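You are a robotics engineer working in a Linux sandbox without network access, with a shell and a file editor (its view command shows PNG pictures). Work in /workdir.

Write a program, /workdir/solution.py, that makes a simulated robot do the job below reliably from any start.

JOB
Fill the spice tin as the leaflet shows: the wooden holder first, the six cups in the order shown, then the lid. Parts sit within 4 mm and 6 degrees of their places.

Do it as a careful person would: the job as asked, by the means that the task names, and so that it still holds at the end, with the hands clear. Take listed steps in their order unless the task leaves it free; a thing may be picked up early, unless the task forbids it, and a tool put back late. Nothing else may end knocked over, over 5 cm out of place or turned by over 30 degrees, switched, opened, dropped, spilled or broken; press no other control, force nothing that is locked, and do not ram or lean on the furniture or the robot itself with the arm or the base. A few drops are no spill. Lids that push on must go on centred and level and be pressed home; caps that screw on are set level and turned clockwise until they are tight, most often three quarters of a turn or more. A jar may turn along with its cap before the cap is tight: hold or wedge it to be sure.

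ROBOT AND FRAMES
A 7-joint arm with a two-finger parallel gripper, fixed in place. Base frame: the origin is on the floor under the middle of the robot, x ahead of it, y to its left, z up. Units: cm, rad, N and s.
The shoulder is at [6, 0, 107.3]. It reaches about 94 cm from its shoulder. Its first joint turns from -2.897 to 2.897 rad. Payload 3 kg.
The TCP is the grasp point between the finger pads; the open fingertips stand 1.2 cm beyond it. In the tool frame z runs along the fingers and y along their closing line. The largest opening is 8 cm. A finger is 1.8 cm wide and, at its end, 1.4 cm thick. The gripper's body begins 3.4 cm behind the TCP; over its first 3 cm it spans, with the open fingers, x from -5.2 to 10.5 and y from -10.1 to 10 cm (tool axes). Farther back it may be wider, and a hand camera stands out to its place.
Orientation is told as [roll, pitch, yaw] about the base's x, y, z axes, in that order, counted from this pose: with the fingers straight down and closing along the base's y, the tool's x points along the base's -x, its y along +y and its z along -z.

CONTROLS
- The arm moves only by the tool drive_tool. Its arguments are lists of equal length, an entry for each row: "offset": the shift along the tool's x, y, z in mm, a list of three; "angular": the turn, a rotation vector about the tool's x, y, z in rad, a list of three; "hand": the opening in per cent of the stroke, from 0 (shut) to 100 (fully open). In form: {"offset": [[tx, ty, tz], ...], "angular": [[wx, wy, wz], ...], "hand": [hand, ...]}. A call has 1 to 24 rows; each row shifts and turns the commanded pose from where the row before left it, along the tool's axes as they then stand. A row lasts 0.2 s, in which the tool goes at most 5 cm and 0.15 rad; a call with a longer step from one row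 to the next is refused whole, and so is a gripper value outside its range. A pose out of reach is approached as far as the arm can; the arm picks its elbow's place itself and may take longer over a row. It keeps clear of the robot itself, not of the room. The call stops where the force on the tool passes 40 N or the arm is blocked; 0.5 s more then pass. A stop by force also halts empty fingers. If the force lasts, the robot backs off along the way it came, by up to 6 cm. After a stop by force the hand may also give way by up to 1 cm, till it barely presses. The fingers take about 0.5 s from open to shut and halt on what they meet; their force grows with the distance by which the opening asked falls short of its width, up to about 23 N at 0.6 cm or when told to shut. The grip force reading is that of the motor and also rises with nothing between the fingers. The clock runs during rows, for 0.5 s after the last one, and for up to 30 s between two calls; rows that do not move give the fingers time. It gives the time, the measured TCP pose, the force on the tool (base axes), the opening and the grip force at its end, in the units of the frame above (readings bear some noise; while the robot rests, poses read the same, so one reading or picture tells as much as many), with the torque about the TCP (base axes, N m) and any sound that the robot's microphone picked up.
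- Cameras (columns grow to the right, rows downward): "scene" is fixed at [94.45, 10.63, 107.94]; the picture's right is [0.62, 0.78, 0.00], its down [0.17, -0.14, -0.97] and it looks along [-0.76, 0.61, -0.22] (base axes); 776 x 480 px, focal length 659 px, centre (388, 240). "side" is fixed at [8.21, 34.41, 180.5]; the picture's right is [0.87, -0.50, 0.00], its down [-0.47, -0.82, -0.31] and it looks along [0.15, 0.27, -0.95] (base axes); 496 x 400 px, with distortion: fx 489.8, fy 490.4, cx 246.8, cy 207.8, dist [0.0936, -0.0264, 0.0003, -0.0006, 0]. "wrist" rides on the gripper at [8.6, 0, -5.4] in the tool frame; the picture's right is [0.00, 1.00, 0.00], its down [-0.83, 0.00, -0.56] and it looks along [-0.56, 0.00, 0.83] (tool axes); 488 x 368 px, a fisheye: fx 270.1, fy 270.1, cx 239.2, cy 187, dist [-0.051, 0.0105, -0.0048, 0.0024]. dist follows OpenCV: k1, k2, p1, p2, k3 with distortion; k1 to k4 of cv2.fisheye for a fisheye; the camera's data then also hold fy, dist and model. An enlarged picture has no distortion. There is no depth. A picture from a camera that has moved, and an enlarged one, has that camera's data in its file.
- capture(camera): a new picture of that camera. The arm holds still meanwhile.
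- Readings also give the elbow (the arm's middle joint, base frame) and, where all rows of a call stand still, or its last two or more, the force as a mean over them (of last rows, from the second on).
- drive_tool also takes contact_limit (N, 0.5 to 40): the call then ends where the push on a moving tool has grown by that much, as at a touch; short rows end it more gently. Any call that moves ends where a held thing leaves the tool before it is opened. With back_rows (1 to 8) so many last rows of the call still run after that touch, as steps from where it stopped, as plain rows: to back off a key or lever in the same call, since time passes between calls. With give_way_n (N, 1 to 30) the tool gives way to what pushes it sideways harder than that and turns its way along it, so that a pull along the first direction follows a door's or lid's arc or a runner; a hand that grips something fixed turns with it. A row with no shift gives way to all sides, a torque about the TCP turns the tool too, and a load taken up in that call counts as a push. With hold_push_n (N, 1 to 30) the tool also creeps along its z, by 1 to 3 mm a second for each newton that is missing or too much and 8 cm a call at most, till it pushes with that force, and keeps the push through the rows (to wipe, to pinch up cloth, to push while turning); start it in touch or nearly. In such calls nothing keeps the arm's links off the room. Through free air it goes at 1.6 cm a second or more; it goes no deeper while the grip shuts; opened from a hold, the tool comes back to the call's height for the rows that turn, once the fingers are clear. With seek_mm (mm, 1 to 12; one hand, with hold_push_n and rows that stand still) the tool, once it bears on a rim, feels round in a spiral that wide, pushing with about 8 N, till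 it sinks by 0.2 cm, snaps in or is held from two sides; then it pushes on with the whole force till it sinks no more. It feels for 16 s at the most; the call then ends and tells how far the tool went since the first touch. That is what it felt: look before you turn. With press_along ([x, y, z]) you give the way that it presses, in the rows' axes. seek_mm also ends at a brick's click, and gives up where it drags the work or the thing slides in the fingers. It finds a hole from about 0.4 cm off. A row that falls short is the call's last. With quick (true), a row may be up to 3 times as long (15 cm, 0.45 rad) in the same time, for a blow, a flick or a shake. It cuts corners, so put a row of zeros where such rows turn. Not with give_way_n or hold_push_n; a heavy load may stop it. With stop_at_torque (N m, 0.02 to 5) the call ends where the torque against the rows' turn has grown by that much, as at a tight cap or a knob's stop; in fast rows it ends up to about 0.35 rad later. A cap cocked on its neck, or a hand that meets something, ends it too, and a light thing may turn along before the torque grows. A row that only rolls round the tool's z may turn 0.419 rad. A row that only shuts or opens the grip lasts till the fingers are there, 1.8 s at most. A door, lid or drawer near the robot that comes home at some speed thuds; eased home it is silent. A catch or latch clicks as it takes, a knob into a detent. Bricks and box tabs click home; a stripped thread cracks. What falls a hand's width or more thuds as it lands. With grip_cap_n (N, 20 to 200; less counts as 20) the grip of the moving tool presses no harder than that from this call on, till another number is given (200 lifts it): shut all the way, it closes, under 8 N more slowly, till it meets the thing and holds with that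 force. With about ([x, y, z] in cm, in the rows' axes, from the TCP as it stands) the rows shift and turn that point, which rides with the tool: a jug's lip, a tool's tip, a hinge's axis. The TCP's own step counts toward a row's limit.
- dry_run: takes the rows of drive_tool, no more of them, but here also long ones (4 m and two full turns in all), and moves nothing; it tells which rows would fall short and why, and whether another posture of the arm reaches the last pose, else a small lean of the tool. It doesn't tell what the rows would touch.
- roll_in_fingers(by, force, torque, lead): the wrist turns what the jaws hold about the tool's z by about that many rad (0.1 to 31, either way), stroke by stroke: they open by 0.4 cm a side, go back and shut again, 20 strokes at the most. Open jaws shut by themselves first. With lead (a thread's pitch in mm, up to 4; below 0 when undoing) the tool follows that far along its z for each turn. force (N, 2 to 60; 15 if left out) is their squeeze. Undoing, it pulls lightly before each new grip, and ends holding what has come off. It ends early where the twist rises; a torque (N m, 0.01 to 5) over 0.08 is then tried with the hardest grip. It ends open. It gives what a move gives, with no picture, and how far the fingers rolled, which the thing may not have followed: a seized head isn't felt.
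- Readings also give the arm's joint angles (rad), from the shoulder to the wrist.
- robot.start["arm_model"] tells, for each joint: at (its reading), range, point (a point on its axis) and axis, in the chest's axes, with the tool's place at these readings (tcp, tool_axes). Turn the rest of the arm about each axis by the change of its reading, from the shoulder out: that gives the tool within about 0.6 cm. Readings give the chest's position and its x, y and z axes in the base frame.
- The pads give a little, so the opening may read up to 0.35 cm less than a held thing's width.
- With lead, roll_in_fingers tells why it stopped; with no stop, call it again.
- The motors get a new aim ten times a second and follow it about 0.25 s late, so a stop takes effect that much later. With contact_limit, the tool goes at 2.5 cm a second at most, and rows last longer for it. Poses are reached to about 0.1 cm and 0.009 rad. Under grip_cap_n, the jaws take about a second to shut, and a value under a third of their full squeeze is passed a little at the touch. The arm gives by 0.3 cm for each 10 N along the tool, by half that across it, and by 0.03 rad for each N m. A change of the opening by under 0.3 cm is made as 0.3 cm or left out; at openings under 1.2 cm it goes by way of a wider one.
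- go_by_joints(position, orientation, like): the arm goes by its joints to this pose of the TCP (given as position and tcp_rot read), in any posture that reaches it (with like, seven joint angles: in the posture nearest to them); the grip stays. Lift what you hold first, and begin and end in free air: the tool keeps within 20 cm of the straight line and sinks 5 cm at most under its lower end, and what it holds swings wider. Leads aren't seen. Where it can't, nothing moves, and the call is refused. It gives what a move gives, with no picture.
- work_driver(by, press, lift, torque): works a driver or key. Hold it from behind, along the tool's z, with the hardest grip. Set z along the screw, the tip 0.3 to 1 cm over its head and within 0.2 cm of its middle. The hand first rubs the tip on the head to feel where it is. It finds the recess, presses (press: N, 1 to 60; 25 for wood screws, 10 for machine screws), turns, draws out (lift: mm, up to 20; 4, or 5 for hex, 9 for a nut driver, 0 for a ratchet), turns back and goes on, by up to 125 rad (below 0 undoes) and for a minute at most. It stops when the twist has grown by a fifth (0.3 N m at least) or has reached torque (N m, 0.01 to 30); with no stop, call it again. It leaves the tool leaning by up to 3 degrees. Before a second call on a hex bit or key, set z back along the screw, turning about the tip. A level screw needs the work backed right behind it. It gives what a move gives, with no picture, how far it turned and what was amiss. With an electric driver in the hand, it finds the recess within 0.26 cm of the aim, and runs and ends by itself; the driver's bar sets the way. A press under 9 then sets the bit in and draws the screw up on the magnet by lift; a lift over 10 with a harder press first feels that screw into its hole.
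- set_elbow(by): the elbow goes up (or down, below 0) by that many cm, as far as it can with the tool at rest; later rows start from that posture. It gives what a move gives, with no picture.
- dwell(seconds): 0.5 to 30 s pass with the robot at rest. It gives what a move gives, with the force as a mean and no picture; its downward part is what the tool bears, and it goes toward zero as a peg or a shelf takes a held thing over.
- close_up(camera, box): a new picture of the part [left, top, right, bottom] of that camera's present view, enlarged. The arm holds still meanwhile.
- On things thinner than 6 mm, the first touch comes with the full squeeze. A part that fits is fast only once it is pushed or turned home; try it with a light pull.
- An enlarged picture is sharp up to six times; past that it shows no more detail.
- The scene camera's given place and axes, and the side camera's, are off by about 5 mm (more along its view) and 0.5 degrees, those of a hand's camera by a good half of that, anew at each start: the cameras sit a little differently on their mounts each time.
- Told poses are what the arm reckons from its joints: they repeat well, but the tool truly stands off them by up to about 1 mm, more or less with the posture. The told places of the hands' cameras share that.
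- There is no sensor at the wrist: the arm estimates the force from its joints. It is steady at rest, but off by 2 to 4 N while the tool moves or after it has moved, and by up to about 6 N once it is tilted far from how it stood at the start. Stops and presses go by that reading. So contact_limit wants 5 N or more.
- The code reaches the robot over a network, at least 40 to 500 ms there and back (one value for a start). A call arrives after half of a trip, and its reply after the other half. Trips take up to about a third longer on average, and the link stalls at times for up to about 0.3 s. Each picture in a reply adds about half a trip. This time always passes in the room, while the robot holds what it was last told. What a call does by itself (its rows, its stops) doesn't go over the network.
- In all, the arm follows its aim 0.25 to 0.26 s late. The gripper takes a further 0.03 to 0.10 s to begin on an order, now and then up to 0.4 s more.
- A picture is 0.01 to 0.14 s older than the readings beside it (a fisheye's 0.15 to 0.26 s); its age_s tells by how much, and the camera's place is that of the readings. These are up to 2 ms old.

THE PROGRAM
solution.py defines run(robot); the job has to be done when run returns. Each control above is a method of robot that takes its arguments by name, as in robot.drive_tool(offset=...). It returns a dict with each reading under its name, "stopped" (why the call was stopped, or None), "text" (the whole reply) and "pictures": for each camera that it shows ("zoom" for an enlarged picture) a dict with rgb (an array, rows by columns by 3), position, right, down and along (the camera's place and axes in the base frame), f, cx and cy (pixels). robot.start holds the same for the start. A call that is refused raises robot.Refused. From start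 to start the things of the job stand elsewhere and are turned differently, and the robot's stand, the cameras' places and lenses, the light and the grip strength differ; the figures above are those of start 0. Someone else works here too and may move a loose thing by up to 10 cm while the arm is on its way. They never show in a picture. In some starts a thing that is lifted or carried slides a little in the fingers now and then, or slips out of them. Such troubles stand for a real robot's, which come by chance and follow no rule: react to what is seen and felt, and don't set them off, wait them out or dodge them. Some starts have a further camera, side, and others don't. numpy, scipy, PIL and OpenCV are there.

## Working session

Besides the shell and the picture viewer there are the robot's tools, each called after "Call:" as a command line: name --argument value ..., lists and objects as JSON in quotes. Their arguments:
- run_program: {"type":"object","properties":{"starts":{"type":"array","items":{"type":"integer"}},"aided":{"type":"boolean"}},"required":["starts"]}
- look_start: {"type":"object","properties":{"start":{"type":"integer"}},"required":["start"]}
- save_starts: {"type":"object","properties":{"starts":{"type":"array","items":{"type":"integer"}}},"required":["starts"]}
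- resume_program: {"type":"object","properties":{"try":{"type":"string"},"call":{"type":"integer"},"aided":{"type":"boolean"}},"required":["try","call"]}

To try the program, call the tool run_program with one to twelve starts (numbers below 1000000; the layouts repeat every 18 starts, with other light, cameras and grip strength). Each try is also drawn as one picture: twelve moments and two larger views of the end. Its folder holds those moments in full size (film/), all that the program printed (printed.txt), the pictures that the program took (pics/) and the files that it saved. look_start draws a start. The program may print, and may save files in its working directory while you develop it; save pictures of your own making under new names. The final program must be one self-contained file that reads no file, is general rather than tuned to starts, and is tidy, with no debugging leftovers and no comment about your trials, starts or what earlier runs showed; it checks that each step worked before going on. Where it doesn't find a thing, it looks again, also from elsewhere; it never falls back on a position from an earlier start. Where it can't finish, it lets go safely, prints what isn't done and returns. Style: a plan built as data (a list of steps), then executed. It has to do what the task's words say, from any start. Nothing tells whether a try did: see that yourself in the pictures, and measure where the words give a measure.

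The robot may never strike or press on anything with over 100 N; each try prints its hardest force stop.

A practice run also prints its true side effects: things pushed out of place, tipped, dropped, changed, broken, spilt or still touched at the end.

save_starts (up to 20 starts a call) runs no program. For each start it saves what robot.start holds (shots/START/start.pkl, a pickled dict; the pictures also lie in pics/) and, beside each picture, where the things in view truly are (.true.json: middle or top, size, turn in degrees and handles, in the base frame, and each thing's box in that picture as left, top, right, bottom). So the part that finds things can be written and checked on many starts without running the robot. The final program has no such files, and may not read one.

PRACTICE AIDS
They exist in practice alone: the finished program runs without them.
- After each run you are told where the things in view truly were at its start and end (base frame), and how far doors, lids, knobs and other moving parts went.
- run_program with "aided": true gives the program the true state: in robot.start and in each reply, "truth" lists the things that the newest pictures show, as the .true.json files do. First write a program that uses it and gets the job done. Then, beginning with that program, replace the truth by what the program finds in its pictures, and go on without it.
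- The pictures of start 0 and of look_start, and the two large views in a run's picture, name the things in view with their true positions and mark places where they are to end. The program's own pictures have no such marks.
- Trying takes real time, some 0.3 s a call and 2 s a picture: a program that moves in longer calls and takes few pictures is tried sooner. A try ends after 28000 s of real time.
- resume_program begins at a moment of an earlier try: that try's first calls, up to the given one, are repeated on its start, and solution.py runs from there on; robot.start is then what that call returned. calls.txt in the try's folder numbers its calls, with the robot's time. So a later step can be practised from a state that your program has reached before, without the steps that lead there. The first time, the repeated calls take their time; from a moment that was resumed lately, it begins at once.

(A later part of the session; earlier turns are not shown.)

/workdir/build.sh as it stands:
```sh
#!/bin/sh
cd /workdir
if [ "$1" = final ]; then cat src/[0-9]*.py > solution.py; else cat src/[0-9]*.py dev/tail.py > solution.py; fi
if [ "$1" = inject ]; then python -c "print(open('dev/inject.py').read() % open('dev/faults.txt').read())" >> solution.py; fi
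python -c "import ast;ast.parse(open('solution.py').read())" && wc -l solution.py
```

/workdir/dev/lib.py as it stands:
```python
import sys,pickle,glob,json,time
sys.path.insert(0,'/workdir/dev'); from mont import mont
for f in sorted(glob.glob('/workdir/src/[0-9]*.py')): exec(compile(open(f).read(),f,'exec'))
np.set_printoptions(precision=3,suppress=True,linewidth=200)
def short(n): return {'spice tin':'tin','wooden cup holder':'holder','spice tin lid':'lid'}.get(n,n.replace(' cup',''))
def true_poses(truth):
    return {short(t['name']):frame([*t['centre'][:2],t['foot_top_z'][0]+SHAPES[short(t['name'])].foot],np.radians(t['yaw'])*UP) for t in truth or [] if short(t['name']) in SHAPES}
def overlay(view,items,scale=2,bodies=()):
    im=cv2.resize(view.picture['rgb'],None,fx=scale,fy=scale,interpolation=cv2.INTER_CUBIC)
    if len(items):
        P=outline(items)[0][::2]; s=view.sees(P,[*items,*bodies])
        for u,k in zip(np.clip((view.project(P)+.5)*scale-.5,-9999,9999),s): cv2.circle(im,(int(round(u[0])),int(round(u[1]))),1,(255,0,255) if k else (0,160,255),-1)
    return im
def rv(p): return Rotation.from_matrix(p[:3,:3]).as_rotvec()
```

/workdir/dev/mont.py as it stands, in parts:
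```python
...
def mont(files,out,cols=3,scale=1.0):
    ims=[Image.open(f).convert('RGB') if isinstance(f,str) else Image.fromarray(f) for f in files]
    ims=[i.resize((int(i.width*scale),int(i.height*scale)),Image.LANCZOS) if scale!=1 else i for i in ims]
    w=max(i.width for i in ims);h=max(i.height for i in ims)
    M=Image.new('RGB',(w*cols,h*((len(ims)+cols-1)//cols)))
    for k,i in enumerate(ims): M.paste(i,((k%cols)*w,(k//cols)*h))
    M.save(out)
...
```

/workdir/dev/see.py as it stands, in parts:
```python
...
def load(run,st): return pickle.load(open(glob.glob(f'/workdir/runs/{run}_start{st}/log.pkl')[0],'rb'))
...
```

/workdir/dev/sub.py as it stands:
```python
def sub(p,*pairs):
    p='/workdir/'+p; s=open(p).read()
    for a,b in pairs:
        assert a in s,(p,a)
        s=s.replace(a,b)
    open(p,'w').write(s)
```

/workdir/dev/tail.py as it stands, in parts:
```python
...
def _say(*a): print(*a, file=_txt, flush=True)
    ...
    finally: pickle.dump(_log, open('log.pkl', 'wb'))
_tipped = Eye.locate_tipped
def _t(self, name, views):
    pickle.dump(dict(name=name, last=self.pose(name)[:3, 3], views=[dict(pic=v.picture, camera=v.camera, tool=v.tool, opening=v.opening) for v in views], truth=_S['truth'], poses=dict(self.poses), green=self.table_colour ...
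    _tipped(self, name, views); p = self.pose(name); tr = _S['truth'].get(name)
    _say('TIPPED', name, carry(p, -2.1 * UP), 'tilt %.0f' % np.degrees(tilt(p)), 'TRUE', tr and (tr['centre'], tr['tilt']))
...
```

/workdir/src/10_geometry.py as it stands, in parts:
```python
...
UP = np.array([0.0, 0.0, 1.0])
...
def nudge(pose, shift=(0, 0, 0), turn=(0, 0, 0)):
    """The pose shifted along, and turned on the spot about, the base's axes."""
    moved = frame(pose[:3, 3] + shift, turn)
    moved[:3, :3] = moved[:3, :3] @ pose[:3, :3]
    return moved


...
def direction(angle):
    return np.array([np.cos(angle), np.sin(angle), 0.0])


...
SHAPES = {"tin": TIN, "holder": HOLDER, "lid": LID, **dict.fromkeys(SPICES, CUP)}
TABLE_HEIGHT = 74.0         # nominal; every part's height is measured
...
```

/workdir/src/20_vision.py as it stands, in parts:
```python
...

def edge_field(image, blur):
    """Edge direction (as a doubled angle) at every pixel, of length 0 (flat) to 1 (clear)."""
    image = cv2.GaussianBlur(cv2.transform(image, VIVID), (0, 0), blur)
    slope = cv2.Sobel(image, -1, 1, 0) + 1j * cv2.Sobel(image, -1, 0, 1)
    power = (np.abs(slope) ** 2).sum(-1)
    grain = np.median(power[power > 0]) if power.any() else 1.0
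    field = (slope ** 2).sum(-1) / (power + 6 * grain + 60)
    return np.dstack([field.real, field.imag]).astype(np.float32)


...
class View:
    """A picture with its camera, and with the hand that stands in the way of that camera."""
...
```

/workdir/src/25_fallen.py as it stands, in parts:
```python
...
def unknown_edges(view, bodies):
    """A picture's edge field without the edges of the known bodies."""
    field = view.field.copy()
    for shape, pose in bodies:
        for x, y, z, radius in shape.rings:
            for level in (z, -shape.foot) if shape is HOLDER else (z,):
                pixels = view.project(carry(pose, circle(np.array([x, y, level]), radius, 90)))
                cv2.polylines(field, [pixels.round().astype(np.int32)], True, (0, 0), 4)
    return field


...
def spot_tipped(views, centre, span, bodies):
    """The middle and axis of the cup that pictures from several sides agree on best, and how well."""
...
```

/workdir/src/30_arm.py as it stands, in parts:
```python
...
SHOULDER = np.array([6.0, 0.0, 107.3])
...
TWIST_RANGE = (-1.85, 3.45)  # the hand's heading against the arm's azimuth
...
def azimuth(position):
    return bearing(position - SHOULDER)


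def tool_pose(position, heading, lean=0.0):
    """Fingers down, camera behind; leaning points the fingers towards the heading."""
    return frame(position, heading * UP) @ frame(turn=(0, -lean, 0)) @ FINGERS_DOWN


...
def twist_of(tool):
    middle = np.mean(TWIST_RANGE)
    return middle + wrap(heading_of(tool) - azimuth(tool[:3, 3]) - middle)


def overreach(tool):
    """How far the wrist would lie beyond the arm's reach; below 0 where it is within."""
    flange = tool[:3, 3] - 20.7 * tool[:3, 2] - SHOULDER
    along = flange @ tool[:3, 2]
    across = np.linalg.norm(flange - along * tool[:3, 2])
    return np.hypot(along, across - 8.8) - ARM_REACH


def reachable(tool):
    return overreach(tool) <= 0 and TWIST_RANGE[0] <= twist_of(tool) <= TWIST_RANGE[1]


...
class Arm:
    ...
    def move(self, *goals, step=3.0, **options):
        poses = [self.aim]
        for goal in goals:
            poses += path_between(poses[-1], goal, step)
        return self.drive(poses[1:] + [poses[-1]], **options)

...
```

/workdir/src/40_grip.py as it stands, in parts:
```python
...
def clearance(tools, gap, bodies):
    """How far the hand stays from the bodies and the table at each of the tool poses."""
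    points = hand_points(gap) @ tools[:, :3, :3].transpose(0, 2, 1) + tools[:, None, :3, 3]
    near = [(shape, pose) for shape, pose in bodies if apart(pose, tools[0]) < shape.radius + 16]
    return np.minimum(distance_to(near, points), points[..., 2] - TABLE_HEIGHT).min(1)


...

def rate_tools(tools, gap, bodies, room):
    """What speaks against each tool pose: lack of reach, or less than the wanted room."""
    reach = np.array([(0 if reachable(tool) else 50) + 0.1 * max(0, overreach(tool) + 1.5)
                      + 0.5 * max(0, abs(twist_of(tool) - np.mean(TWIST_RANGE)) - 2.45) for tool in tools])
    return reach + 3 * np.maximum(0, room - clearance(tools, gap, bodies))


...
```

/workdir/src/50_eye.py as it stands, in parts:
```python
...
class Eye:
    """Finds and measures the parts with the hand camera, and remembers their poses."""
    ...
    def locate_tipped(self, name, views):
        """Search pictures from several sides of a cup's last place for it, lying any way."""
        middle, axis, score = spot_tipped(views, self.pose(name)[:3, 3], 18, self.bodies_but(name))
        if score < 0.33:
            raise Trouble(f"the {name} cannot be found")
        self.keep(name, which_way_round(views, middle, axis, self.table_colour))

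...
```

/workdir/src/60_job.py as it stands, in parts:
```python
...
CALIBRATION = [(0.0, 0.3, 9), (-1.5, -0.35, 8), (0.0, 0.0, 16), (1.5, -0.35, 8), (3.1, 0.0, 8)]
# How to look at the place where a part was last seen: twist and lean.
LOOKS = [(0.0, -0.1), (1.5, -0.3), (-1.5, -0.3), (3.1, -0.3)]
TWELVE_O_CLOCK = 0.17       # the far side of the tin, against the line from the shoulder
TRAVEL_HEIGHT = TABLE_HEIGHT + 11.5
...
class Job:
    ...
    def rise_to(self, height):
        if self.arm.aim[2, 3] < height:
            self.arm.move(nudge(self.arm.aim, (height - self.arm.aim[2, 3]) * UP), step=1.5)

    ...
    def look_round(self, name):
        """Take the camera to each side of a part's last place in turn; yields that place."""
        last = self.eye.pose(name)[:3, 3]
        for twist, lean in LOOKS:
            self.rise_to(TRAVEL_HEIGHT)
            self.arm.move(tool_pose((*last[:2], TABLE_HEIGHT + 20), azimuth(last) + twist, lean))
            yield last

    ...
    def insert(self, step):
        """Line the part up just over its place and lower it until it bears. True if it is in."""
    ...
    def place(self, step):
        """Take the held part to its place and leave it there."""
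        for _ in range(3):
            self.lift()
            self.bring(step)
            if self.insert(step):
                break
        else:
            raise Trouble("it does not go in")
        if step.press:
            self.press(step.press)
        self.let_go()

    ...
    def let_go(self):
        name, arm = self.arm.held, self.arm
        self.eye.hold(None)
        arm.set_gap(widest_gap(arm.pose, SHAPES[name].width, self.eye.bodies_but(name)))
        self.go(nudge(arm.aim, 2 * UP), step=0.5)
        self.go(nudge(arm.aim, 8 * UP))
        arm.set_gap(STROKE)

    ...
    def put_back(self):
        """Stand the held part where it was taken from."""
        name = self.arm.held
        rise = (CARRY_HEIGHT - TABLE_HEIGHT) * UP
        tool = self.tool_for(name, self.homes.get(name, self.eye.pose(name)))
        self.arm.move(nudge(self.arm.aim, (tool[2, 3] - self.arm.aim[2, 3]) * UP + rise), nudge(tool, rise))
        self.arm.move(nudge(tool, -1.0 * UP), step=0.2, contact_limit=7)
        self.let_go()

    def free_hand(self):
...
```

Call:
run_program --starts '[61,62,64,65,66,67]' --aided true

```text
start 61: the program ran to its end; ended at 785 s after 469 calls; force stops 0; side effects: none; picture: runs/029_start61/film.png
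truly, at the start (base frame, cm): spice tin middle [23.0, 66.5, 76.6], turned 180.0 degrees; wooden cup holder middle [0.6, 62.2, 76.1], turned 93.0 degrees; turmeric cup middle [36.2, 48.1, 76.1], turned 94.0 degrees; chilli cup middle [-3.6, 45.8, 76.1], turned 95.0 degrees; fennel cup middle [47.9, 48.5, 76.1], turned -133.0 degrees; cumin cup middle [19.8, 51.4, 76.1], turned 117.0 degrees; mustard cup middle [29.0, 50.3, 76.1], turned -171.0 degrees; salt cup middle [3.8, 45.2, 76.1], turned -169.0 degrees; spice tin lid middle [45.9, 68.1, 75.6], turned -173.0 degrees
truly, at the end (base frame, cm): spice tin middle [23.0, 66.5, 76.6], turned -180.0 degrees; wooden cup holder middle [23.0, 66.7, 76.5], turned 56.0 degrees; turmeric cup middle [29.2, 66.3, 76.5], turned 39.0 degrees; chilli cup middle [26.5, 71.8, 76.5], turned 78.0 degrees; fennel cup middle [20.3, 72.2, 76.5], turned 8.0 degrees; cumin cup middle [16.8, 67.2, 76.5], turned -147.0 degrees; mustard cup middle [19.5, 61.5, 76.5], turned -1.0 degrees; salt cup middle [25.7, 61.1, 76.5], turned -159.0 degrees; spice tin lid middle [23.0, 66.6, 80.2], turned -153.0 degrees
chilli: injected drop
fennel: injected drop
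salt: injected drop
salt: it had tipped over
The tin is filled and its lid is on.

start 62: the program ran to its end; ended at 564 s after 345 calls; force stops 0; side effects: none; picture: runs/029_start62/film.png
truly, at the start (base frame, cm): spice tin middle [70.1, 41.5, 76.6], turned -48.0 degrees; wooden cup holder middle [54.1, 69.5, 76.1], turned -100.0 degrees; turmeric cup middle [76.2, 6.1, 76.1], turned 66.0 degrees; chilli cup middle [39.0, 55.9, 76.1], turned 15.0 degrees; fennel cup middle [68.9, 19.6, 76.1], turned 28.0 degrees; cumin cup middle [51.8, 32.7, 76.1], turned 139.0 degrees; mustard cup middle [61.2, 24.3, 76.1], turned 4.0 degrees; salt cup middle [42.6, 42.1, 76.1], turned 34.0 degrees; spice tin lid middle [89.2, 26.4, 75.6], turned -137.0 degrees
truly, at the end (base frame, cm): spice tin middle [70.1, 41.5, 76.6], turned -48.0 degrees; wooden cup holder middle [70.2, 41.5, 76.5], turned -107.0 degrees; turmeric cup middle [74.4, 37.0, 76.5], turned 3.0 degrees; chilli cup middle [76.2, 42.9, 76.5], turned -111.0 degrees; fennel cup middle [72.0, 47.4, 76.5], turned 85.0 degrees; cumin cup middle [66.0, 46.1, 76.5], turned -128.0 degrees; mustard cup middle [64.1, 40.3, 76.5], turned -119.0 degrees; salt cup middle [68.4, 35.5, 76.5], turned 74.0 degrees; spice tin lid middle [70.2, 41.6, 80.2], turned -114.0 degrees
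chilli: injected drop
salt: injected drop
mustard: injected drop
The tin is filled and its lid is on.

start 64: the program ran to its end; ended at 793 s after 469 calls; force stops 0; side effects: none; picture: runs/029_start64/film.png
truly, at the start (base frame, cm): spice tin middle [21.0, 60.4, 76.6], turned 168.0 degrees; wooden cup holder middle [-5.4, 59.6, 76.1], turned -17.0 degrees; turmeric cup middle [23.9, 43.5, 76.1], turned 168.0 degrees; chilli cup middle [4.4, 43.1, 76.1], turned 98.0 degrees; fennel cup middle [45.8, 40.3, 76.1], turned -98.0 degrees; cumin cup middle [14.0, 42.9, 76.1], turned -110.0 degrees; mustard cup middle [32.7, 37.1, 76.1], turned 150.0 degrees; salt cup middle [4.8, 35.5, 76.1], turned -88.0 degrees; spice tin lid middle [50.8, 56.0, 75.6], turned 96.0 degrees
truly, at the end (base frame, cm): spice tin middle [21.0, 60.4, 76.6], turned 168.0 degrees; wooden cup holder middle [21.0, 60.6, 76.5], turned -64.0 degrees; turmeric cup middle [27.2, 60.1, 76.5], turned 88.0 degrees; chilli cup middle [24.6, 65.7, 76.5], turned 81.0 degrees; fennel cup middle [18.4, 66.2, 76.5], turned -28.0 degrees; cumin cup middle [14.9, 61.1, 76.5], turned 26.0 degrees; mustard cup middle [17.5, 55.5, 76.5], turned -30.0 degrees; salt cup middle [23.7, 55.0, 76.5], turned -61.0 degrees; spice tin lid middle [21.0, 60.5, 80.2], turned 132.0 degrees
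chilli: injected drop
cumin: injected drop
cumin: it had tipped over
salt: injected drop
The tin is filled and its lid is on.

start 65: the program ran to its end; ended at 843 s after 535 calls; force stops 0; side effects: none; picture: runs/029_start65/film.png
truly, at the start (base frame, cm): spice tin middle [17.0, 56.0, 76.6], turned -172.0 degrees; wooden cup holder middle [-7.8, 59.8, 76.1], turned 14.0 degrees; turmeric cup middle [43.9, 43.1, 76.1], turned -33.0 degrees; chilli cup middle [-14.0, 42.2, 76.1], turned -82.0 degrees; fennel cup middle [33.6, 43.0, 76.1], turned -52.0 degrees; cumin cup middle [14.8, 35.8, 76.1], turned 18.0 degrees; mustard cup middle [23.7, 39.0, 76.1], turned 168.0 degrees; salt cup middle [5.1, 40.4, 76.1], turned 86.0 degrees; spice tin lid middle [43.3, 63.6, 75.6], turned -172.0 degrees; leaflet middle [6.9, 86.5, 87.3], turned 6.0 degrees
truly, at the end (base frame, cm): spice tin middle [17.0, 56.0, 76.6], turned -172.0 degrees; wooden cup holder middle [17.1, 56.1, 76.5], turned -1.0 degrees; turmeric cup middle [23.3, 56.0, 76.5], turned -107.0 degrees; chilli cup middle [20.3, 61.5, 76.5], turned -134.0 degrees; fennel cup middle [14.2, 61.5, 76.5], turned 12.0 degrees; cumin cup middle [10.9, 56.2, 76.5], turned 14.0 degrees; mustard cup middle [13.9, 50.7, 76.5], turned -18.0 degrees; salt cup middle [20.1, 50.6, 76.5], turned 121.0 degrees; spice tin lid middle [17.1, 56.0, 80.2], turned -143.0 degrees
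turmeric: injected drop
turmeric: it had tipped over
cumin: injected drop
cumin: it had tipped over
salt: injected drop
The tin is filled and its lid is on.

start 66: the program ran to its end; ended at 1066 s after 514 calls; force stops 0; side effects: none; picture: runs/029_start66/film.png
truly, at the start (base frame, cm): spice tin middle [22.5, 62.6, 76.6], turned -90.0 degrees; wooden cup holder middle [-1.0, 64.5, 76.1], turned 9.0 degrees; turmeric cup middle [32.3, 44.0, 76.1], turned -105.0 degrees; chilli cup middle [-4.8, 48.0, 76.1], turned -48.0 degrees; fennel cup middle [51.8, 43.7, 76.1], turned 138.0 degrees; cumin cup middle [18.5, 41.9, 76.1], turned 70.0 degrees; mustard cup middle [40.7, 41.2, 76.1], turned 62.0 degrees; salt cup middle [4.4, 43.3, 76.1], turned -94.0 degrees; spice tin lid middle [44.8, 61.4, 75.6], turned -177.0 degrees; idli plate middle [75.0, 49.0, 75.2], turned -160.0 degrees
truly, at the end (base frame, cm): spice tin middle [22.6, 62.6, 76.6], turned -90.0 degrees; wooden cup holder middle [22.6, 62.7, 76.5], turned -5.0 degrees; turmeric cup middle [28.8, 62.0, 76.5], turned -85.0 degrees; chilli cup middle [26.2, 67.8, 76.5], turned -31.0 degrees; fennel cup middle [20.0, 68.3, 76.5], turned -149.0 degrees; cumin cup middle [16.4, 63.3, 76.5], turned 160.0 degrees; mustard cup middle [19.0, 57.6, 76.5], turned -43.0 degrees; salt cup middle [25.1, 57.0, 76.5], turned -79.0 degrees; spice tin lid middle [22.5, 62.5, 80.2], turned -147.0 degrees
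holder: it slipped out of the fingers
chilli: injected drop
chilli: it slipped out of the fingers
turmeric: injected drop
turmeric: it had tipped over
turmeric: it had tipped over
mustard: injected drop
The tin is filled and its lid is on.

start 67: the program ran to its end; ended at 1993 s after 853 calls; force stops 0; side effects: none; picture: runs/029_start67/film.png
truly, at the start (base frame, cm): spice tin middle [54.2, 28.4, 76.6], turned -131.0 degrees; wooden cup holder middle [37.8, 44.6, 76.1], turned 48.0 degrees; turmeric cup middle [53.3, -0.8, 76.1], turned -59.0 degrees; chilli cup middle [21.5, 40.3, 76.1], turned -140.0 degrees; fennel cup middle [63.6, 0.0, 76.1], turned 142.0 degrees; cumin cup middle [35.2, 13.3, 76.1], turned -66.0 degrees; mustard cup middle [45.4, 10.2, 76.1], turned 143.0 degrees; salt cup middle [27.0, 30.2, 76.1], turned 29.0 degrees; spice tin lid middle [75.1, 13.4, 75.6], turned 113.0 degrees; leaflet middle [73.8, 50.1, 87.3], turned -46.0 degrees
truly, at the end (base frame, cm): spice tin middle [54.2, 28.4, 76.6], turned -131.0 degrees; wooden cup holder middle [54.3, 28.5, 76.5], turned 10.0 degrees; turmeric cup middle [58.3, 23.7, 76.5], turned -114.0 degrees; chilli cup middle [60.5, 29.7, 76.5], turned 164.0 degrees; fennel cup middle [63.7, -0.5, 76.1], turned -161.0 degrees; cumin cup middle [50.3, 33.2, 76.5], turned 27.0 degrees; mustard cup middle [45.4, 10.2, 76.1], turned 143.0 degrees; salt cup middle [27.0, 30.2, 76.1], turned 29.0 degrees; spice tin lid middle [75.1, 13.4, 75.6], turned 113.0 degrees
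cumin: injected drop
cumin: it had tipped over
cumin: the arm was stopped (out of reach)
cumin: it is not between the fingers
cumin: it slipped out of the fingers
fennel: injected drop
fennel: it had tipped over
fennel: the fennel cannot be found
fennel: the fennel cannot be found
fennel: the fennel cannot be found
fennel: the fennel cannot be found
fennel: the fennel cannot be found
fennel: it had tipped over
Stopped: the fennel is not in its place after 8 attempts. Not done: fennel, salt, mustard, lid
```

```bash
cd /workdir && for s in 61 64 65 66 67; do echo == $s; grep -E 'DROP|TIPPED|TROUBLE|mv \S*right' runs/029_start$s/dev.txt | sed -E 's/stopped in row ([0-9]+).*/STOP \1/; s/err \[[^]]*\]//; s/j3.*j7 \S+//' | grep -E 'DROP|TIPPED|TROUBLE|contact' | grep -v injected | cut -c1-170 | head -24; done; ls runs/029_start67
```

```text
== 61
DROP chilli 12.491805703955489
DROP fennel 10.801258379481785
DROP salt 11.627464509621973
TIPPED salt [13.74 52.42 76.6 ] tilt 90 TRUE ([13.8, 52.4, 76.6], 90)
     mv find/right t584 n17 {'contact_limit': 7} to [13.49 52.08 76.98] tw 2.68 lean -0.80  0.004 F [0.4 0.  2. ] op 7.5    
     mv find/right/put_back t602 n43 {'contact_limit': 7} to [ 3.85 45.29 77.25] tw 2.57 lean 0.45  0.005 F [ 0.2 -0.5  0.9] op 5.06   STOP 13
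TROUBLE it had tipped over
== 64
DROP chilli 12.45609575007211
DROP cumin 9.753676106167005
TIPPED cumin [12.44 48.11 76.6 ] tilt 90 TRUE ([12.5, 48.2, 76.6], 90)
     mv find/right t460 n17 {'contact_limit': 7} to [12.34 47.84 76.99] tw 2.76 lean -0.80  0.002 F [-0.2 -1.8  2.5] op 7.49    
     mv find/right/put_back t478 n43 {'contact_limit': 7} to [14.03 42.98 77.17] tw 2.89 lean 0.45  0.004 F [-1.5  2.7  2.7] op 5.11   STOP 13
TROUBLE it had tipped over
DROP salt 12.075252285367261
== 65
DROP turmeric 11.283504640736506
TIPPED turmeric [39.95 48.49 76.6 ] tilt 90 TRUE ([39.9, 48.5, 76.6], 90)
     mv find/right t271 n17 {'contact_limit': 7} to [40.36 48.53 76.96] tw -1.05 lean -0.80  0.003 F [-2.3  0.8  1.1] op 7.1    
     mv find/right/put_back t287 n43 {'contact_limit': 7} to [43.83 43.33 77.28] tw -1.38 lean 0.45  0.002 F [-0.1  0.1  3. ] op 5.1   STOP 12
TROUBLE it had tipped over
DROP cumin 10.186035569941785
TIPPED cumin [11.07 35.34 76.1 ] tilt 180 TRUE ([11.0, 35.3, 76.1], 180)
     mv find/right t562 n17 {'contact_limit': 7} to [11.51 35.38 77.99] tw -1.41 lean -0.80  0.004 F [-2.2  0.6  0.8] op 7.1    
     mv find/right/put_back t578 n43 {'contact_limit': 7} to [14.79 35.84 81.37] tw -1.07 lean 0.45  0.004 F [ 0.  -0.7  0.7] op 5.08    
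TROUBLE it had tipped over
DROP salt 12.325169579754498
== 66
TROUBLE it slipped out of the fingers
DROP chilli 10.917557290632569
TROUBLE it slipped out of the fingers
DROP turmeric 11.372761416293711
TIPPED turmeric [38.3  49.27 76.1 ] tilt 180 TRUE ([38.3, 49.3, 76.1], 180)
     mv find/right t445 n17 {'contact_limit': 7} to [38.54 49.29 78.18] tw 2.16 lean 0.45  0.006 F [0.9 1.2 0.9] op 7.05    
     mv find/right/put_back t466 n43 {'contact_limit': 7} to [32.43 44.06 77.12] tw 3.25 lean -0.80  0.003 F [-1.2 -2.   0.3] op 5.07   STOP 14
TROUBLE it had tipped over
TIPPED turmeric [33.45 45.85 76.6 ] tilt 90 TRUE ([33.5, 45.9, 76.6], 90)
     mv find/right t614 n17 {'contact_limit': 7} to [33.63 46.1  77.18] tw 3.24 lean 0.45  0.006 F [ 2.6 -0.7  1.2] op 5.88    
     mv find/right/put_back t635 n43 {'contact_limit': 7} to [32.37 43.94 77.18] tw 3.25 lean -0.80  0.002 F [-1.6 -1.3  0.2] op 5.1   STOP 14
TROUBLE it had tipped over
DROP mustard 12.04705626674686
== 67
DROP cumin 11.29411085606254
TIPPED cumin [33.34 17.56 76.1 ] tilt 180 TRUE ([33.3, 17.4, 76.1], 180)
     mv find/right t494 n17 {'contact_limit': 7} to [33.77 17.62 78.07] tw -0.56 lean -0.81  0.008 F [-1.  -0.6  3.6] op 7.54    
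     mv find/right/put_back t514 n43 {'contact_limit': 7} to [35.15 13.55 77.19] tw -1.66 lean 0.45  0.003 F [0.2 1.5 3.5] op 5.08   STOP 14
TROUBLE it had tipped over
TIPPED cumin [34.91 11.56 76.6 ] tilt 90 TRUE ([34.9, 11.5, 76.6], 90)
     mv find/right t712 n17 {'contact_limit': 7} to [34.95 11.38 77.12] tw 1.52 lean 0.45  0.002 F [-0.4 -1.4  2.7] op 7.48    
     mv find/right/put_back t733 n43 {'contact_limit': 7} to [35.11 13.27 77.21] tw 2.96 lean -0.72  0.132 F [ 2.  -0.4  0.2] op 5.08  SHORT STOP 14
TROUBLE the arm was stopped (out of reach)
TROUBLE it is not between the fingers
TROUBLE it slipped out of the fingers
DROP fennel 10.793811653283699
TIPPED fennel [68.19 13.89 76.55] tilt 177 TRUE ([68.1, 13.9, 77.0], 180)
     mv find/right t1059 n17 {'contact_limit': 7} to [68.34 13.81 78.56] tw 2.92 lean 0.45  0.003 F [-0.5 -1.6  3.4] op 7.45    
     mv find/right/put_back t1078 n43 {'contact_limit': 7} to [63.6   0.13 77.84] tw 3.23 lean -0.80  0.002 F [1.2 0.7 2.2] op 5.13   STOP 11
TROUBLE it had tipped over
TROUBLE the fennel cannot be found
TROUBLE the fennel cannot be found
TROUBLE the fennel cannot be found
TROUBLE the fennel cannot be found
TROUBLE the fennel cannot be found
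TIPPED fennel [65.32  1.47 76.6 ] tilt 90 TRUE ([65.4, 0.6, 76.6], 90)
     mv find/right t1957 n17 {'contact_limit': 7} to [65.7   1.51 76.99] tw 0.12 lean -0.80  0.003 F [-1.  -1.5  3.4] op 7.51    
     mv find/right/put_back t1977 n43 {'contact_limit': 7} to [63.57  0.12 77.61] tw -1.05 lean 0.45  0.004 F [0.5 1.  2.8] op 5.1   STOP 12
calls.txt
dev.txt
film
film.png
log.pkl
pics
printed.txt
solution.py
tipped130.pkl
tipped178.pkl
tipped238.pkl
tipped256.pkl
tipped273.pkl
tipped306.pkl
tipped325.pkl
tipped343.pkl
tipped360.pkl
```

```bash
cd /workdir && cat > dev/k6.py <<'E'
exec(open('/workdir/dev/lib.py').read())
ims=[]
for f in sys.argv[1:]:
    s=pickle.load(open(f,'rb')); V=[View(v['pic'],v['camera'],v['tool'],v['opening']) for v in s['views']]
    B=[(SHAPES[n],p) for n,p in s['poses'].items() if n!=s['name']]; t=s['truth'].get(s['name'])
    m,a,q=spot_tipped(V,s['last'],18,B); print(f[-20:],s['last'],m,a,'q %.2f'%q,t and (t['centre'],t['tilt'],t['yaw']))
    for v in V: ims.append(cv2.resize(v.picture['rgb'],None,fx=.75,fy=.75,interpolation=cv2.INTER_AREA))
mont(ims,'/tmp/a.png',4,1)
E
python dev/k6.py runs/029_start67/tipped{256,273,343}.pkl; awk '/TIPPED cumin \[34/,/DROP fennel/' runs/029_start67/dev.txt | cut -c1-200 | sed -n 8,45p
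```

```text
tart67/tipped256.pkl [63.599  0.131 78.84 ] [65.358  1.498 76.6  ] [0.994 0.111 0.   ] q 0.33 ([65.4, 0.6, 76.6], 90, -85.0)
tart67/tipped273.pkl [63.599  0.131 78.84 ] [ 75.081 -15.28   76.1  ] [ 0.  0. -1.] q 0.30 ([65.4, 0.6, 76.6], 90, -85.0)
tart67/tipped343.pkl [63.599  0.131 78.84 ] [ 75.13  -15.308  76.1  ] [ 0.  0. -1.] q 0.30 ([65.4, 0.6, 76.6], 90, -85.0)
     mv find/right/put_back t721 n26  to [35.17 12.41 84.14] tw 2.32 lean -0.20 err [-0.02 -1.    0.  ] 0.967 F [0.3 0.3 1. ] op 5.08 j3 -0.93 j7 -1.40  stopped in row 17: the arm was blocked (arm nea
     mv find/right/put_back t733 n43 {'contact_limit': 7} to [35.11 13.27 77.21] tw 2.96 lean -0.72 err [-0.08 -0.14  0.97] 0.132 F [ 2.  -0.4  0.2] op 5.08 j3 1.06 j7 -0.74 SHORT stopped in row 14: t
     mv find/right/put_back/let_go t735 n2  to [35.11 13.26 77.2 ] tw 2.96 lean -0.72 err [ 0.   -0.01 -0.01] 0.000 F [ 1.9 -0.7  0.7] op 7.48 j3 1.06 j7 -0.74   
     mv find/right/put_back/let_go t737 n7  to [35.14 13.29 79.17] tw 2.96 lean -0.72 err [ 0.03  0.02 -0.04] 0.000 F [1.2 0.4 0.1] op 7.48 j3 1.20 j7 -0.71   
     mv find/right/put_back/let_go t740 n6  to [35.14 13.27 86.32] tw 2.96 lean -0.72 err [ 0.03 -0.   -0.88] 0.000 F [1.  1.9 0. ] op 7.48 j3 2.11 j7 -0.67 SHORT  
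TROUBLE the arm was stopped (out of reach)
     mv free_hand t742 n3  to [35.15 13.23 88.48] tw 2.96 lean -0.72 err [ 0.01 -0.04 -0.02] 0.000 F [ 1.9  0.9 -0.3] op 7.48 j3 2.42 j7 -0.69   
     mv free_hand t744 n2  to [35.15 13.24 88.48] tw 2.96 lean -0.72 err [ 0.01 -0.02 -0.02] 0.001 F [ 1.8  0.8 -0.3] op 7.97 j3 2.42 j7 -0.69   
     mv find t745 n2  to [35.15 13.24 88.48] tw 2.96 lean -0.72 err [ 0.01 -0.02 -0.01] 0.001 F [ 1.9  0.8 -0.3] op 7.97 j3 2.42 j7 -0.69   
     mv find t753 n31  to [54.17 28.55 94.02] tw 0.00 lean -0.10 err [-0.01  0.1   0.02] 0.003 F [-1.2 -1.1  1.1] op 7.97 j3 2.39 j7 -0.20   
#178 find WIDE
#179 find tin+hold+chil+turm OK q [0.97] at [54.18 28.51 79.1 ] d [-0.    0.06 -0.  ] tilt [0. 0.] yaw 0.0 f413 TRUE err [-0.02  0.11 -0.  ] tilt 0
#180  tin OK q [1.0] at [54.18 28.51 79.1 ] d [-0.  0. -0.] tilt [0. 0.] yaw 0.0 f452 TRUE err [-0.02  0.11 -0.  ] tilt 0
     mv find t757 n2  to [54.17 28.54 94.02] tw 0.00 lean -0.10 err [-0.01  0.08  0.02] 0.003 F [-1.2 -1.1  1. ] op 7.97 j3 2.39 j7 -0.20   
     mv find t760 n12  to [35.23 13.26 93.95] tw 0.00 lean -0.10 err [ 0.04 -0.03 -0.05] 0.002 F [1.1 0.  0.6] op 7.97 j3 2.44 j7 0.33   
#181 find WIDE
#182 find cumi OK q [1.0] at [35.72 13.4  78.3 ] d [ 0.08 -0.04  0.1 ] tilt [-0.  0.] yaw 0.0 f1583 TRUE err [ 0.02 -0.    0.1 ] tilt 0
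     mv pick t764 n7  to [35.72 13.41 86.26] tw 0.01 lean 0.00 err [ 0.    0.01 -0.04] 0.003 F [ 0.4 -0.6  2.9] op 7.97 j3 2.32 j7 0.31   
#183 pick cumi OK q [0.99] at [35.7  13.44 78.24] d [-0.01  0.04 -0.06] tilt [0. 0.] yaw 0.0 f1070 TRUE err [0.   0.04 0.04] tilt 0 inhand [0.01 0.05 8.02]
     mv pick t767 n3  to [35.67 13.4  82.18] tw 0.01 lean -0.00 err [-0.03 -0.04 -0.06] 0.003 F [ 0.1 -0.6  2.7] op 7.48 j3 2.17 j7 0.00   
     mv pick t772 n17 {'contact_limit': 7} to [35.7  13.43 78.13] tw 0.01 lean -0.00 err [-0.   -0.01 -0.11] 0.003 F [ 1.  -0.9  2. ] op 7.48 j3 2.52 j7 -0.78   
#184 pick cumi FAIL q [0.07, 0.03, 0.03, 0.07] at [35.6  13.57 78.24] d [-0.11  0.13  0.  ] tilt [0. 0.] yaw -0.0 f749 TRUE err [-2.5  -8.93  0.04] tilt 0 inhand [ 0.04  0.17 -0.11]
TROUBLE it is not between the fingers
     mv free_hand t776 n10  to [35.69 13.4  88.43] tw 0.01 lean -0.00 err [-0.01 -0.03 -0.07] 0.003 F [ 0.6 -1.1 -0.9] op 7.48 j3 1.07 j7 -0.53   
     mv free_hand t778 n2  to [35.69 13.4  88.42] tw 0.01 lean -0.00 err [-0.01 -0.03 -0.07] 0.002 F [ 0.6 -1.  -0.9] op 7.97 j3 1.07 j7 -0.53   
     mv survey t780 n9  to [35.66 13.45 95.98] tw 0.01 lean -0.00 err [-0.04  0.02 -0.02] 0.002 F [ 0.6 -0.6 -1.1] op 7.97 j3 0.72 j7 -0.41   
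     mv survey t784 n3  to [ 49.38  15.21 107.32] tw -0.01 lean -0.12 err [-0.07  0.12  0.02] 0.005 F [ 1.3 -1.   1.8] op 7.97 j3 0.02 j7 0.00   
#185 survey WIDE
#186 survey lid OK q [0.83, 0.81, 0.81, 0.81] at [75.25 13.4  74.74] d [ 0.06  0.16 -0.11] tilt [0. 0.] yaw -0.0 f1041 TRUE err [ 0.15 -0.   -0.11] tilt 0
#187 survey cumi OK q [1.0] at [38.09 22.6  78.26] d [-0.05  0.06  0.06] tilt [0. 0.] yaw -0.0 f1687 TRUE err [-0.01  0.1   0.06] tilt 0
#188 survey fenn OK q [1.0] at [63.51 -0.04 78.31] d [0.02 0.07 0.11] tilt [0. 0.] yaw 0.0 f1820 TRUE err [-0.09 -0.04  0.11] tilt 0
#189 survey salt OK q [1.0] at [26.99 30.32 78.22] d [-0.2   0.13  0.02] tilt [0. 0.] yaw 0.0 f1141 TRUE err [-0.01  0.12  0.02] tilt 0
#190 survey must OK q [1.0] at [45.32 10.22 78.3 ] d [ 0.13 -0.02  0.1 ] tilt [ 0. -0.] yaw -0.0 f1820 TRUE err [-0.08  0.02  0.1 ] tilt 0
     mv find t793 n2  to [ 49.39  15.21 107.33] tw -0.01 lean -0.12 err [-0.05  0.1   0.03] 0.004 F [ 1.3 -1.1  1.8] op 7.97 j3 0.02 j7 0.00   
     mv find t796 n10  to [54.22 28.58 94.  ] tw 0.00 lean -0.10 err [0.04 0.07 0.  ] 0.006 F [ 1.1 -1.4  1.8] op 7.97 j3 0.12 j7 0.02   
#191 find WIDE
#192 find tin+hold+chil+turm OK q [0.97] at [54.19 28.49 79.11] d [0.01 0.19 0.01] tilt [0. 0.] yaw 0.1 f409 TRUE err [-0.01  0.09  0.01] tilt 0
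#193  tin OK q [1.0] at [54.2  28.5  79.11] d [0.01 0.   0.  ] tilt [0. 0.] yaw 0.0 f450 TRUE err [0.   0.1  0.01] tilt 0
```

View /tmp/a.png

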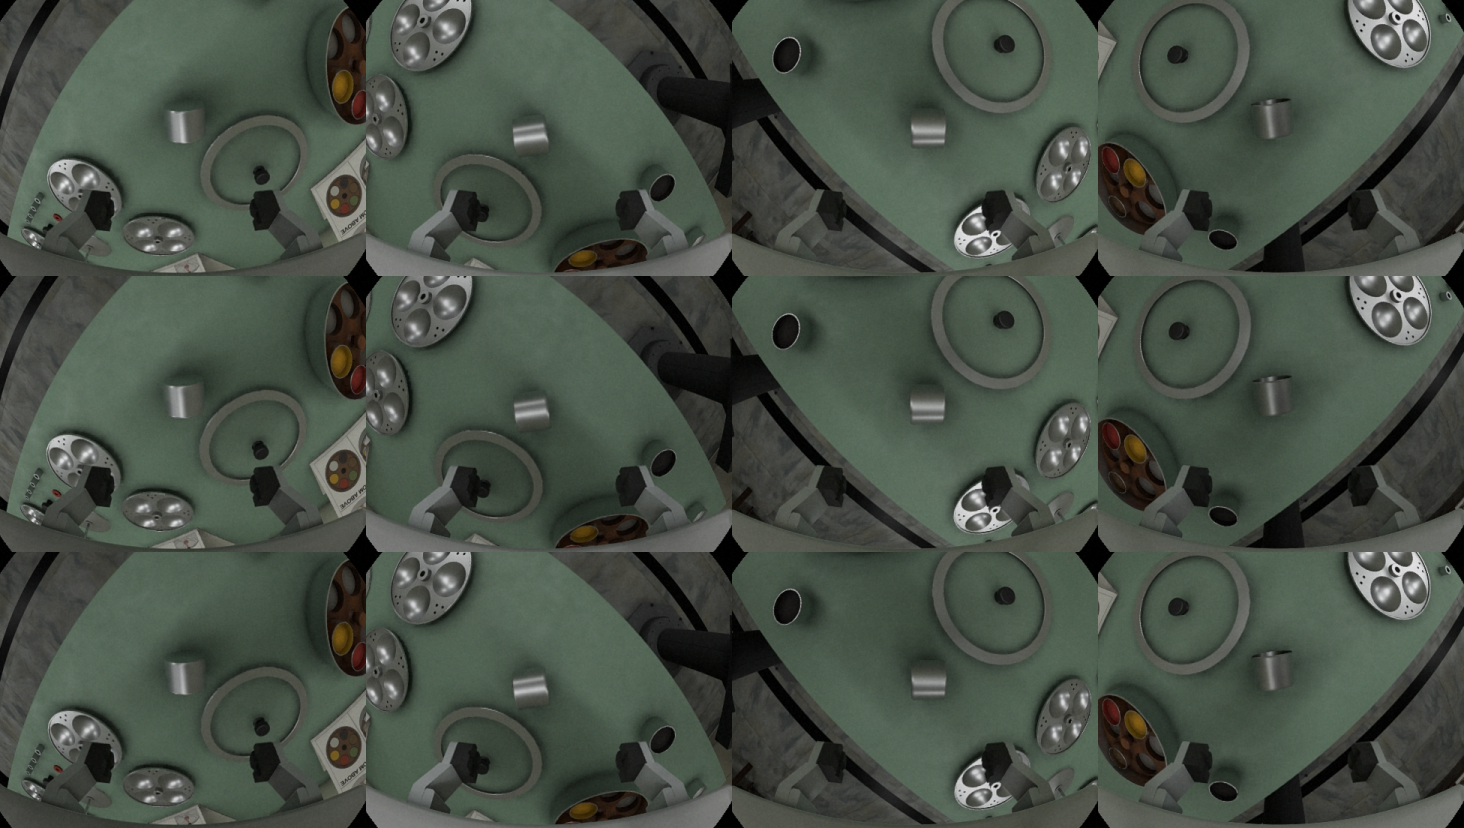

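```bash
cd /workdir && grep -n -B3 -A3 't578 n43' runs/029_start65/dev.txt | cut -c1-260; grep -n 'blocked' runs/029_start67/calls.txt | head -3 | cut -c1-400; awk '$0 ~ /57[0-9]\./' runs/029_start65/calls.txt | cut -c1-250 | head
```

```text
317-     mv find/right t564 n2  to [11.53 35.33 78.  ] tw -1.41 lean -0.80 err [ 0.02 -0.02 -0.01] 0.004 F [-1.2  0.3  1.1] op 5.12 j3 0.06 j7 0.29   
318-     mv find/right t566 n2  to [11.52 35.33 78.  ] tw -1.41 lean -0.80 err [ 0.01 -0.02 -0.01] 0.003 F [-1.6  0.3  1.2] op 5.08 j3 0.06 j7 0.29   
319-     mv find/right/put_back t572 n20  to [14.81 35.87 83.99] tw -1.06 lean 0.45 err [ 0.    0.01 -0.04] 0.004 F [ 0.2  0.6 -0.4] op 5.08 j3 1.70 j7 1.55   
320:     mv find/right/put_back t578 n43 {'contact_limit': 7} to [14.79 35.84 81.37] tw -1.07 lean 0.45 err [-0.02 -0.02  5.24] 0.004 F [ 0.  -0.7  0.7] op 5.08 j3 1.87 j7 2.06   
321-     mv find/right/put_back/let_go t580 n2  to [14.79 35.85 81.37] tw -1.07 lean 0.45 err [0.   0.01 0.  ] 0.000 F [ 0.  -0.9  1.3] op 7.48 j3 1.87 j7 2.06   
322-     mv find/right/put_back/let_go t581 n7  to [14.79 35.83 83.36] tw -1.07 lean 0.45 err [ 0.   -0.01 -0.01] 0.002 F [ 1.1  0.7 -1. ] op 7.48 j3 1.70 j7 1.88   
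323-     mv find/right/put_back/let_go t583 n6  to [14.82 35.84 91.38] tw -1.06 lean 0.45 err [0.03 0.   0.01] 0.002 F [1.1 0.5 0.3] op 7.48 j3 0.88 j7 1.53   
339 572.2 s drive_tool
340 578.3 s drive_tool
341 579.5 s drive_tool
```

```bash
cd /workdir && python - <<'E'
import sys,re; sys.path.insert(0,'dev')
from sub import sub
sub('src/20_vision.py',('def edge_field(image, blur):','def edge_field(image, blur, caution=6.0):'),('(power + 6 * grain + 60)','(power + caution * (grain + 10))'))
sub('src/25_fallen.py',('''    """A picture's edge field without the edges of the known bodies."""
    field = view.field.copy()
''','''    """A picture's edge field, faint edges too, without those of the known bodies."""
    field = edge_field(view.image, 0.9, caution=1.5)
'''))
sub('src/50_eye.py',('score < 0.33','score < 0.38'))
sub('src/60_job.py',('''twist and lean.
LOOKS = [(0.0, -0.1), (1.5, -0.3), (-1.5, -0.3), (3.1, -0.3)]''','''twist, and how far to stand back.
LOOKS = [(0.0, 0), (1.5, 7), (3.1, 7), (-1.5, 7), (0.0, 7)]'''),
('''        for twist, lean in LOOKS:
            self.rise_to(TRAVEL_HEIGHT)
            self.arm.move(tool_pose((*last[:2], TABLE_HEIGHT + 20), azimuth(last) + twist, lean))
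''','''        for twist, back in LOOKS:
            heading = azimuth(last) + twist
            self.rise_to(TRAVEL_HEIGHT)
            self.arm.move(tool_pose((*(last - back * direction(heading))[:2], TABLE_HEIGHT + 20), heading, -0.1))
'''),
('''        self.arm.move(nudge(tool, -1.0 * UP), step=0.2, contact_limit=7)
        self.let_go()
''','''        for _ in range(3):
            if self.arm.move(nudge(tool, -1.0 * UP), step=0.2, contact_limit=7) or self.arm.aim[2, 3] < tool[2, 3] + 1.5:
                break
        self.let_go()
'''))
sub('src/40_grip.py',('''    """What speaks against each tool pose: lack of reach, or less than the wanted room."""
    reach = np.array([(0 if reachable(tool) else 50) + 0.1 * max(0, overreach(tool) + 1.5)
                      + 0.5 * max(0, abs(twist_of(tool) - np.mean(TWIST_RANGE)) - 2.45) for tool in tools])
    return reach + 3 * np.maximum(0, room - clearance(tools, gap, bodies))
''','''    """What speaks against each tool pose: strain on the arm, or less than the wanted room."""
    return np.array([strain(tool) for tool in tools]) + 3 * np.maximum(0, room - clearance(tools, gap, bodies))
'''),('''def rate_tools(''','''def strain(tool):
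    """How near the arm comes to being stretched, cramped or twisted to its limit; 50 beyond it."""
    stretched = max(0, overreach(tool) + 1.5)
    cramped = max(0, 38 - np.hypot(*flange_of(tool)[:2]))
    twisted = max(0, abs(twist_of(tool) - np.mean(TWIST_RANGE)) - 2.45)
    return (0 if reachable(tool) else 50) + 0.1 * stretched + 0.03 * cramped + 0.5 * twisted


def rate_tools('''))
sub('src/30_arm.py',('''def overreach(tool):''','''def flange_of(tool):
    """Where the hand joins the arm, from the shoulder."""
    return tool[:3, 3] - 20.7 * tool[:3, 2] - SHOULDER


def overreach(tool):'''),('''    flange = tool[:3, 3] - 20.7 * tool[:3, 2] - SHOULDER
    along''','''    flange = flange_of(tool)
    along'''))
sub('dev/tail.py',("_tipped(self, name, views); p","_tipped(self, name, views); p"),("_tipped = Eye.locate_tipped","""_spot_t = spot_tipped
def spot_tipped(*a):
    r = _spot_t(*a); _say('TIPPED score %.2f' % r[2], r[0]); return r
_tipped = Eye.locate_tipped"""))
E
python dev/k6.py runs/02[89]*/tipped*.pkl | cut -c1-150 | awk '{$2=$3=$4="";print}' | cut -c1-140
```

```text
tart60/tipped261.pkl    [20.792 45.396 76.1 ] [ 0. -0. -1.] q 0.64 ([20.8, 45.2, 76.1], 180, -22.0)
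tart61/tipped125.pkl    [31.551 54.651 76.611] [-0.834 0.552 0.005] q 0.49 ([31.6, 54.7, 76.6], 90, 55.0)
tart61/tipped154.pkl    ] [31.742 54.903 76.602] [ 0.822 -0.569 0.001] q 0.52 ([31.7, 54.9, 76.6], 90, 56.0)
tart61/tipped196.pkl    ] [31.698 54.879 76.602] [ 0.825 -0.565 0.001] q 0.52 ([31.7, 54.9, 76.6], 90, 56.0)
tart61/tipped221.pkl    [31.62 54.769 76.617] [-0.833 0.554 -0.004] q 0.48 ([31.7, 54.9, 76.6], 90, 56.0)
tart61/tipped247.pkl    [31.721 54.871 76.61 ] [ 0.824 -0.567 0.005] q 0.52 ([31.7, 54.9, 76.6], 90, 56.0)
tart61/tipped275.pkl    [31.715 54.884 76.608] [-0.834 0.552 -0.004] q 0.55 ([31.7, 54.9, 76.6], 90, 56.0)
start61/tipped97.pkl    [31.52 54.725 76.615] [ 0.831 -0.556 0.007] q 0.57 ([31.6, 54.7, 76.6], 90, 55.0)
tart62/tipped124.pkl    [55.85 59.847 76.1 ] [-0. 0. 1.] q 0.48 ([55.8, 59.9, 76.1], 180, 100.0)
tart62/tipped278.pkl    [81.386 58.532 76.1 ] [-0. 0. 1.] q 0.39 ([40.5, 54.4, 76.6], 90, -135.0)
tart63/tipped199.pkl    [16.913 52.009 76.6 ] [-0.647 -0.762 0. ] q 0.59 ([16.9, 52.1, 76.6], 90, -41.0)
tart63/tipped239.pkl    ] [44.545 58.143 76.609] [ 0.04 0.016 -0.999] q 0.59 ([44.4, 58.3, 77.0], 180, 54.0)
tart63/tipped301.pkl    ] [50.168 43.499 76.6 ] [-0.939 0.343 0. ] q 0.72 ([50.2, 43.5, 76.6], 89, -109.0)
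tart61/tipped174.pkl    [13.743 52.405 76.6 ] [-0.556 -0.831 -0. ] q 0.51 ([13.8, 52.4, 76.6], 90, 145.0)
tart64/tipped144.pkl    ] [12.454 48.068 76.6 ] [-0.503 -0.864 0. ] q 0.56 ([12.5, 48.2, 76.6], 90, -30.0)
tart65/tipped166.pkl    [11.072 35.356 76.1 ] [-0. 0. -1.] q 0.62 ([11.0, 35.3, 76.1], 180, -89.0)
start65/tipped63.pkl    [39.965 48.494 76.6 ] [ 0.996 -0.093 0. ] q 0.56 ([39.9, 48.5, 76.6], 90, -95.0)
tart66/tipped102.pkl    ] [33.462 45.841 76.6 ] [-0.431 -0.902 -0. ] q 0.50 ([33.5, 45.9, 76.6], 90, -24.0)
start66/tipped84.pkl    [38.297 49.268 76.1 ] [0. 0. 1.] q 0.67 ([38.3, 49.3, 76.1], 180, -103.0)
tart67/tipped130.pkl    [33.365 17.583 76.1 ] [ 0. 0. -1.] q 0.49 ([33.3, 17.4, 76.1], 180, -110.0)
tart67/tipped178.pkl    ] [34.911 11.567 76.6 ] [ 0.322 -0.947 0. ] q 0.47 ([34.9, 11.5, 76.6], 90, -161.0)
tart67/tipped238.pkl    [68.09 13.881 76.711] [ 0.01 -0.006 1. ] q 0.64 ([68.1, 13.9, 77.0], 180, -89.0)
tart67/tipped256.pkl    ] [65.348 1.5 76.6 ] [ 0.994 0.108 -0. ] q 0.42 ([65.4, 0.6, 76.6], 90, -85.0)
tart67/tipped273.pkl    ] [ 75.076 -15.265 76.1 ] [ 0. 0. -1.] q 0.36 ([65.4, 0.6, 76.6], 90, -85.0)
tart67/tipped306.pkl    ] [65.427 0.732 76.6 ] [ 0.997 0.083 -0. ] q 0.45 ([65.4, 0.6, 76.6], 90, -85.0)
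tart67/tipped325.pkl    ] [65.405 0.745 76.6 ] [-0.996 -0.089 -0. ] q 0.43 ([65.4, 0.6, 76.6], 90, -85.0)
tart67/tipped343.pkl    ] [65.435 0.725 76.6 ] [-0.996 -0.092 -0. ] q 0.47 ([65.4, 0.6, 76.6], 90, -85.0)
tart67/tipped360.pkl    ] [65.444 0.735 76.6 ] [0.997 0.074 0. ] q 0.46 ([65.4, 0.6, 76.6], 90, -85.0)
```

```bash
cd /workdir && sed -i 's/score < 0.38/score < 0.41/' src/50_eye.py && cat > dev/o1.py <<'E'
exec(open('/workdir/dev/lib.py').read())
import collections
R=collections.defaultdict(list)
for d in sorted(glob.glob('/workdir/shots/*')):
    T={}
    for f in glob.glob(d+'/pics/*.true.json'):
        j=json.load(open(f)); j=j if isinstance(j,list) else j.get('things',j)
        for t in j: T[t['name']]=t
    P={short(n):t for n,t in T.items() if short(n) in SHAPES}
    if 'tin' not in P: continue
    for n,t in T.items():
        if short(n) in SHAPES or 'centre' not in t: continue
        c=np.array(t['centre']); ds={k:np.linalg.norm((c-p['centre'])[:2]) for k,p in P.items()}
        R[n].append((t['foot_top_z'][1],ds['tin'],min(ds.values()),np.linalg.norm((c-SHOULDER)[:2]),*t['size']))
for n,v in R.items():
    v=np.array(v); print(n,len(v),'top %.1f'%v[:,0].max(),'min d tin %.1f'%v[:,1].min(),'min d part %.1f'%v[:,2].min(),'min radius %.1f'%v[:,3].min(),'size',v[:,4:].max(0))
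E
python dev/o1.py
```

```text
idli plate 6 top 76.5 min d tin 52.7 min d part 25.1 min radius 76.8 size [16.  16.   2.5]
leaflet 2 top 100.5 min d tin 28.1 min d part 28.1 min radius 86.5 size [42.  19.3 26.5]
spacer sleeve 1 top 76.2 min d tin 67.1 min d part 42.5 min radius 84.4 size [1.8 1.8 2.2]
```

```bash
cd /workdir && sed -i 's/(3.1, 7), (-1.5, 7)/(3.1, 4), (-1.5, 7)/' src/60_job.py && ./build.sh && cat dev/drop2.py >> solution.py
```

```text
1298 solution.py
```

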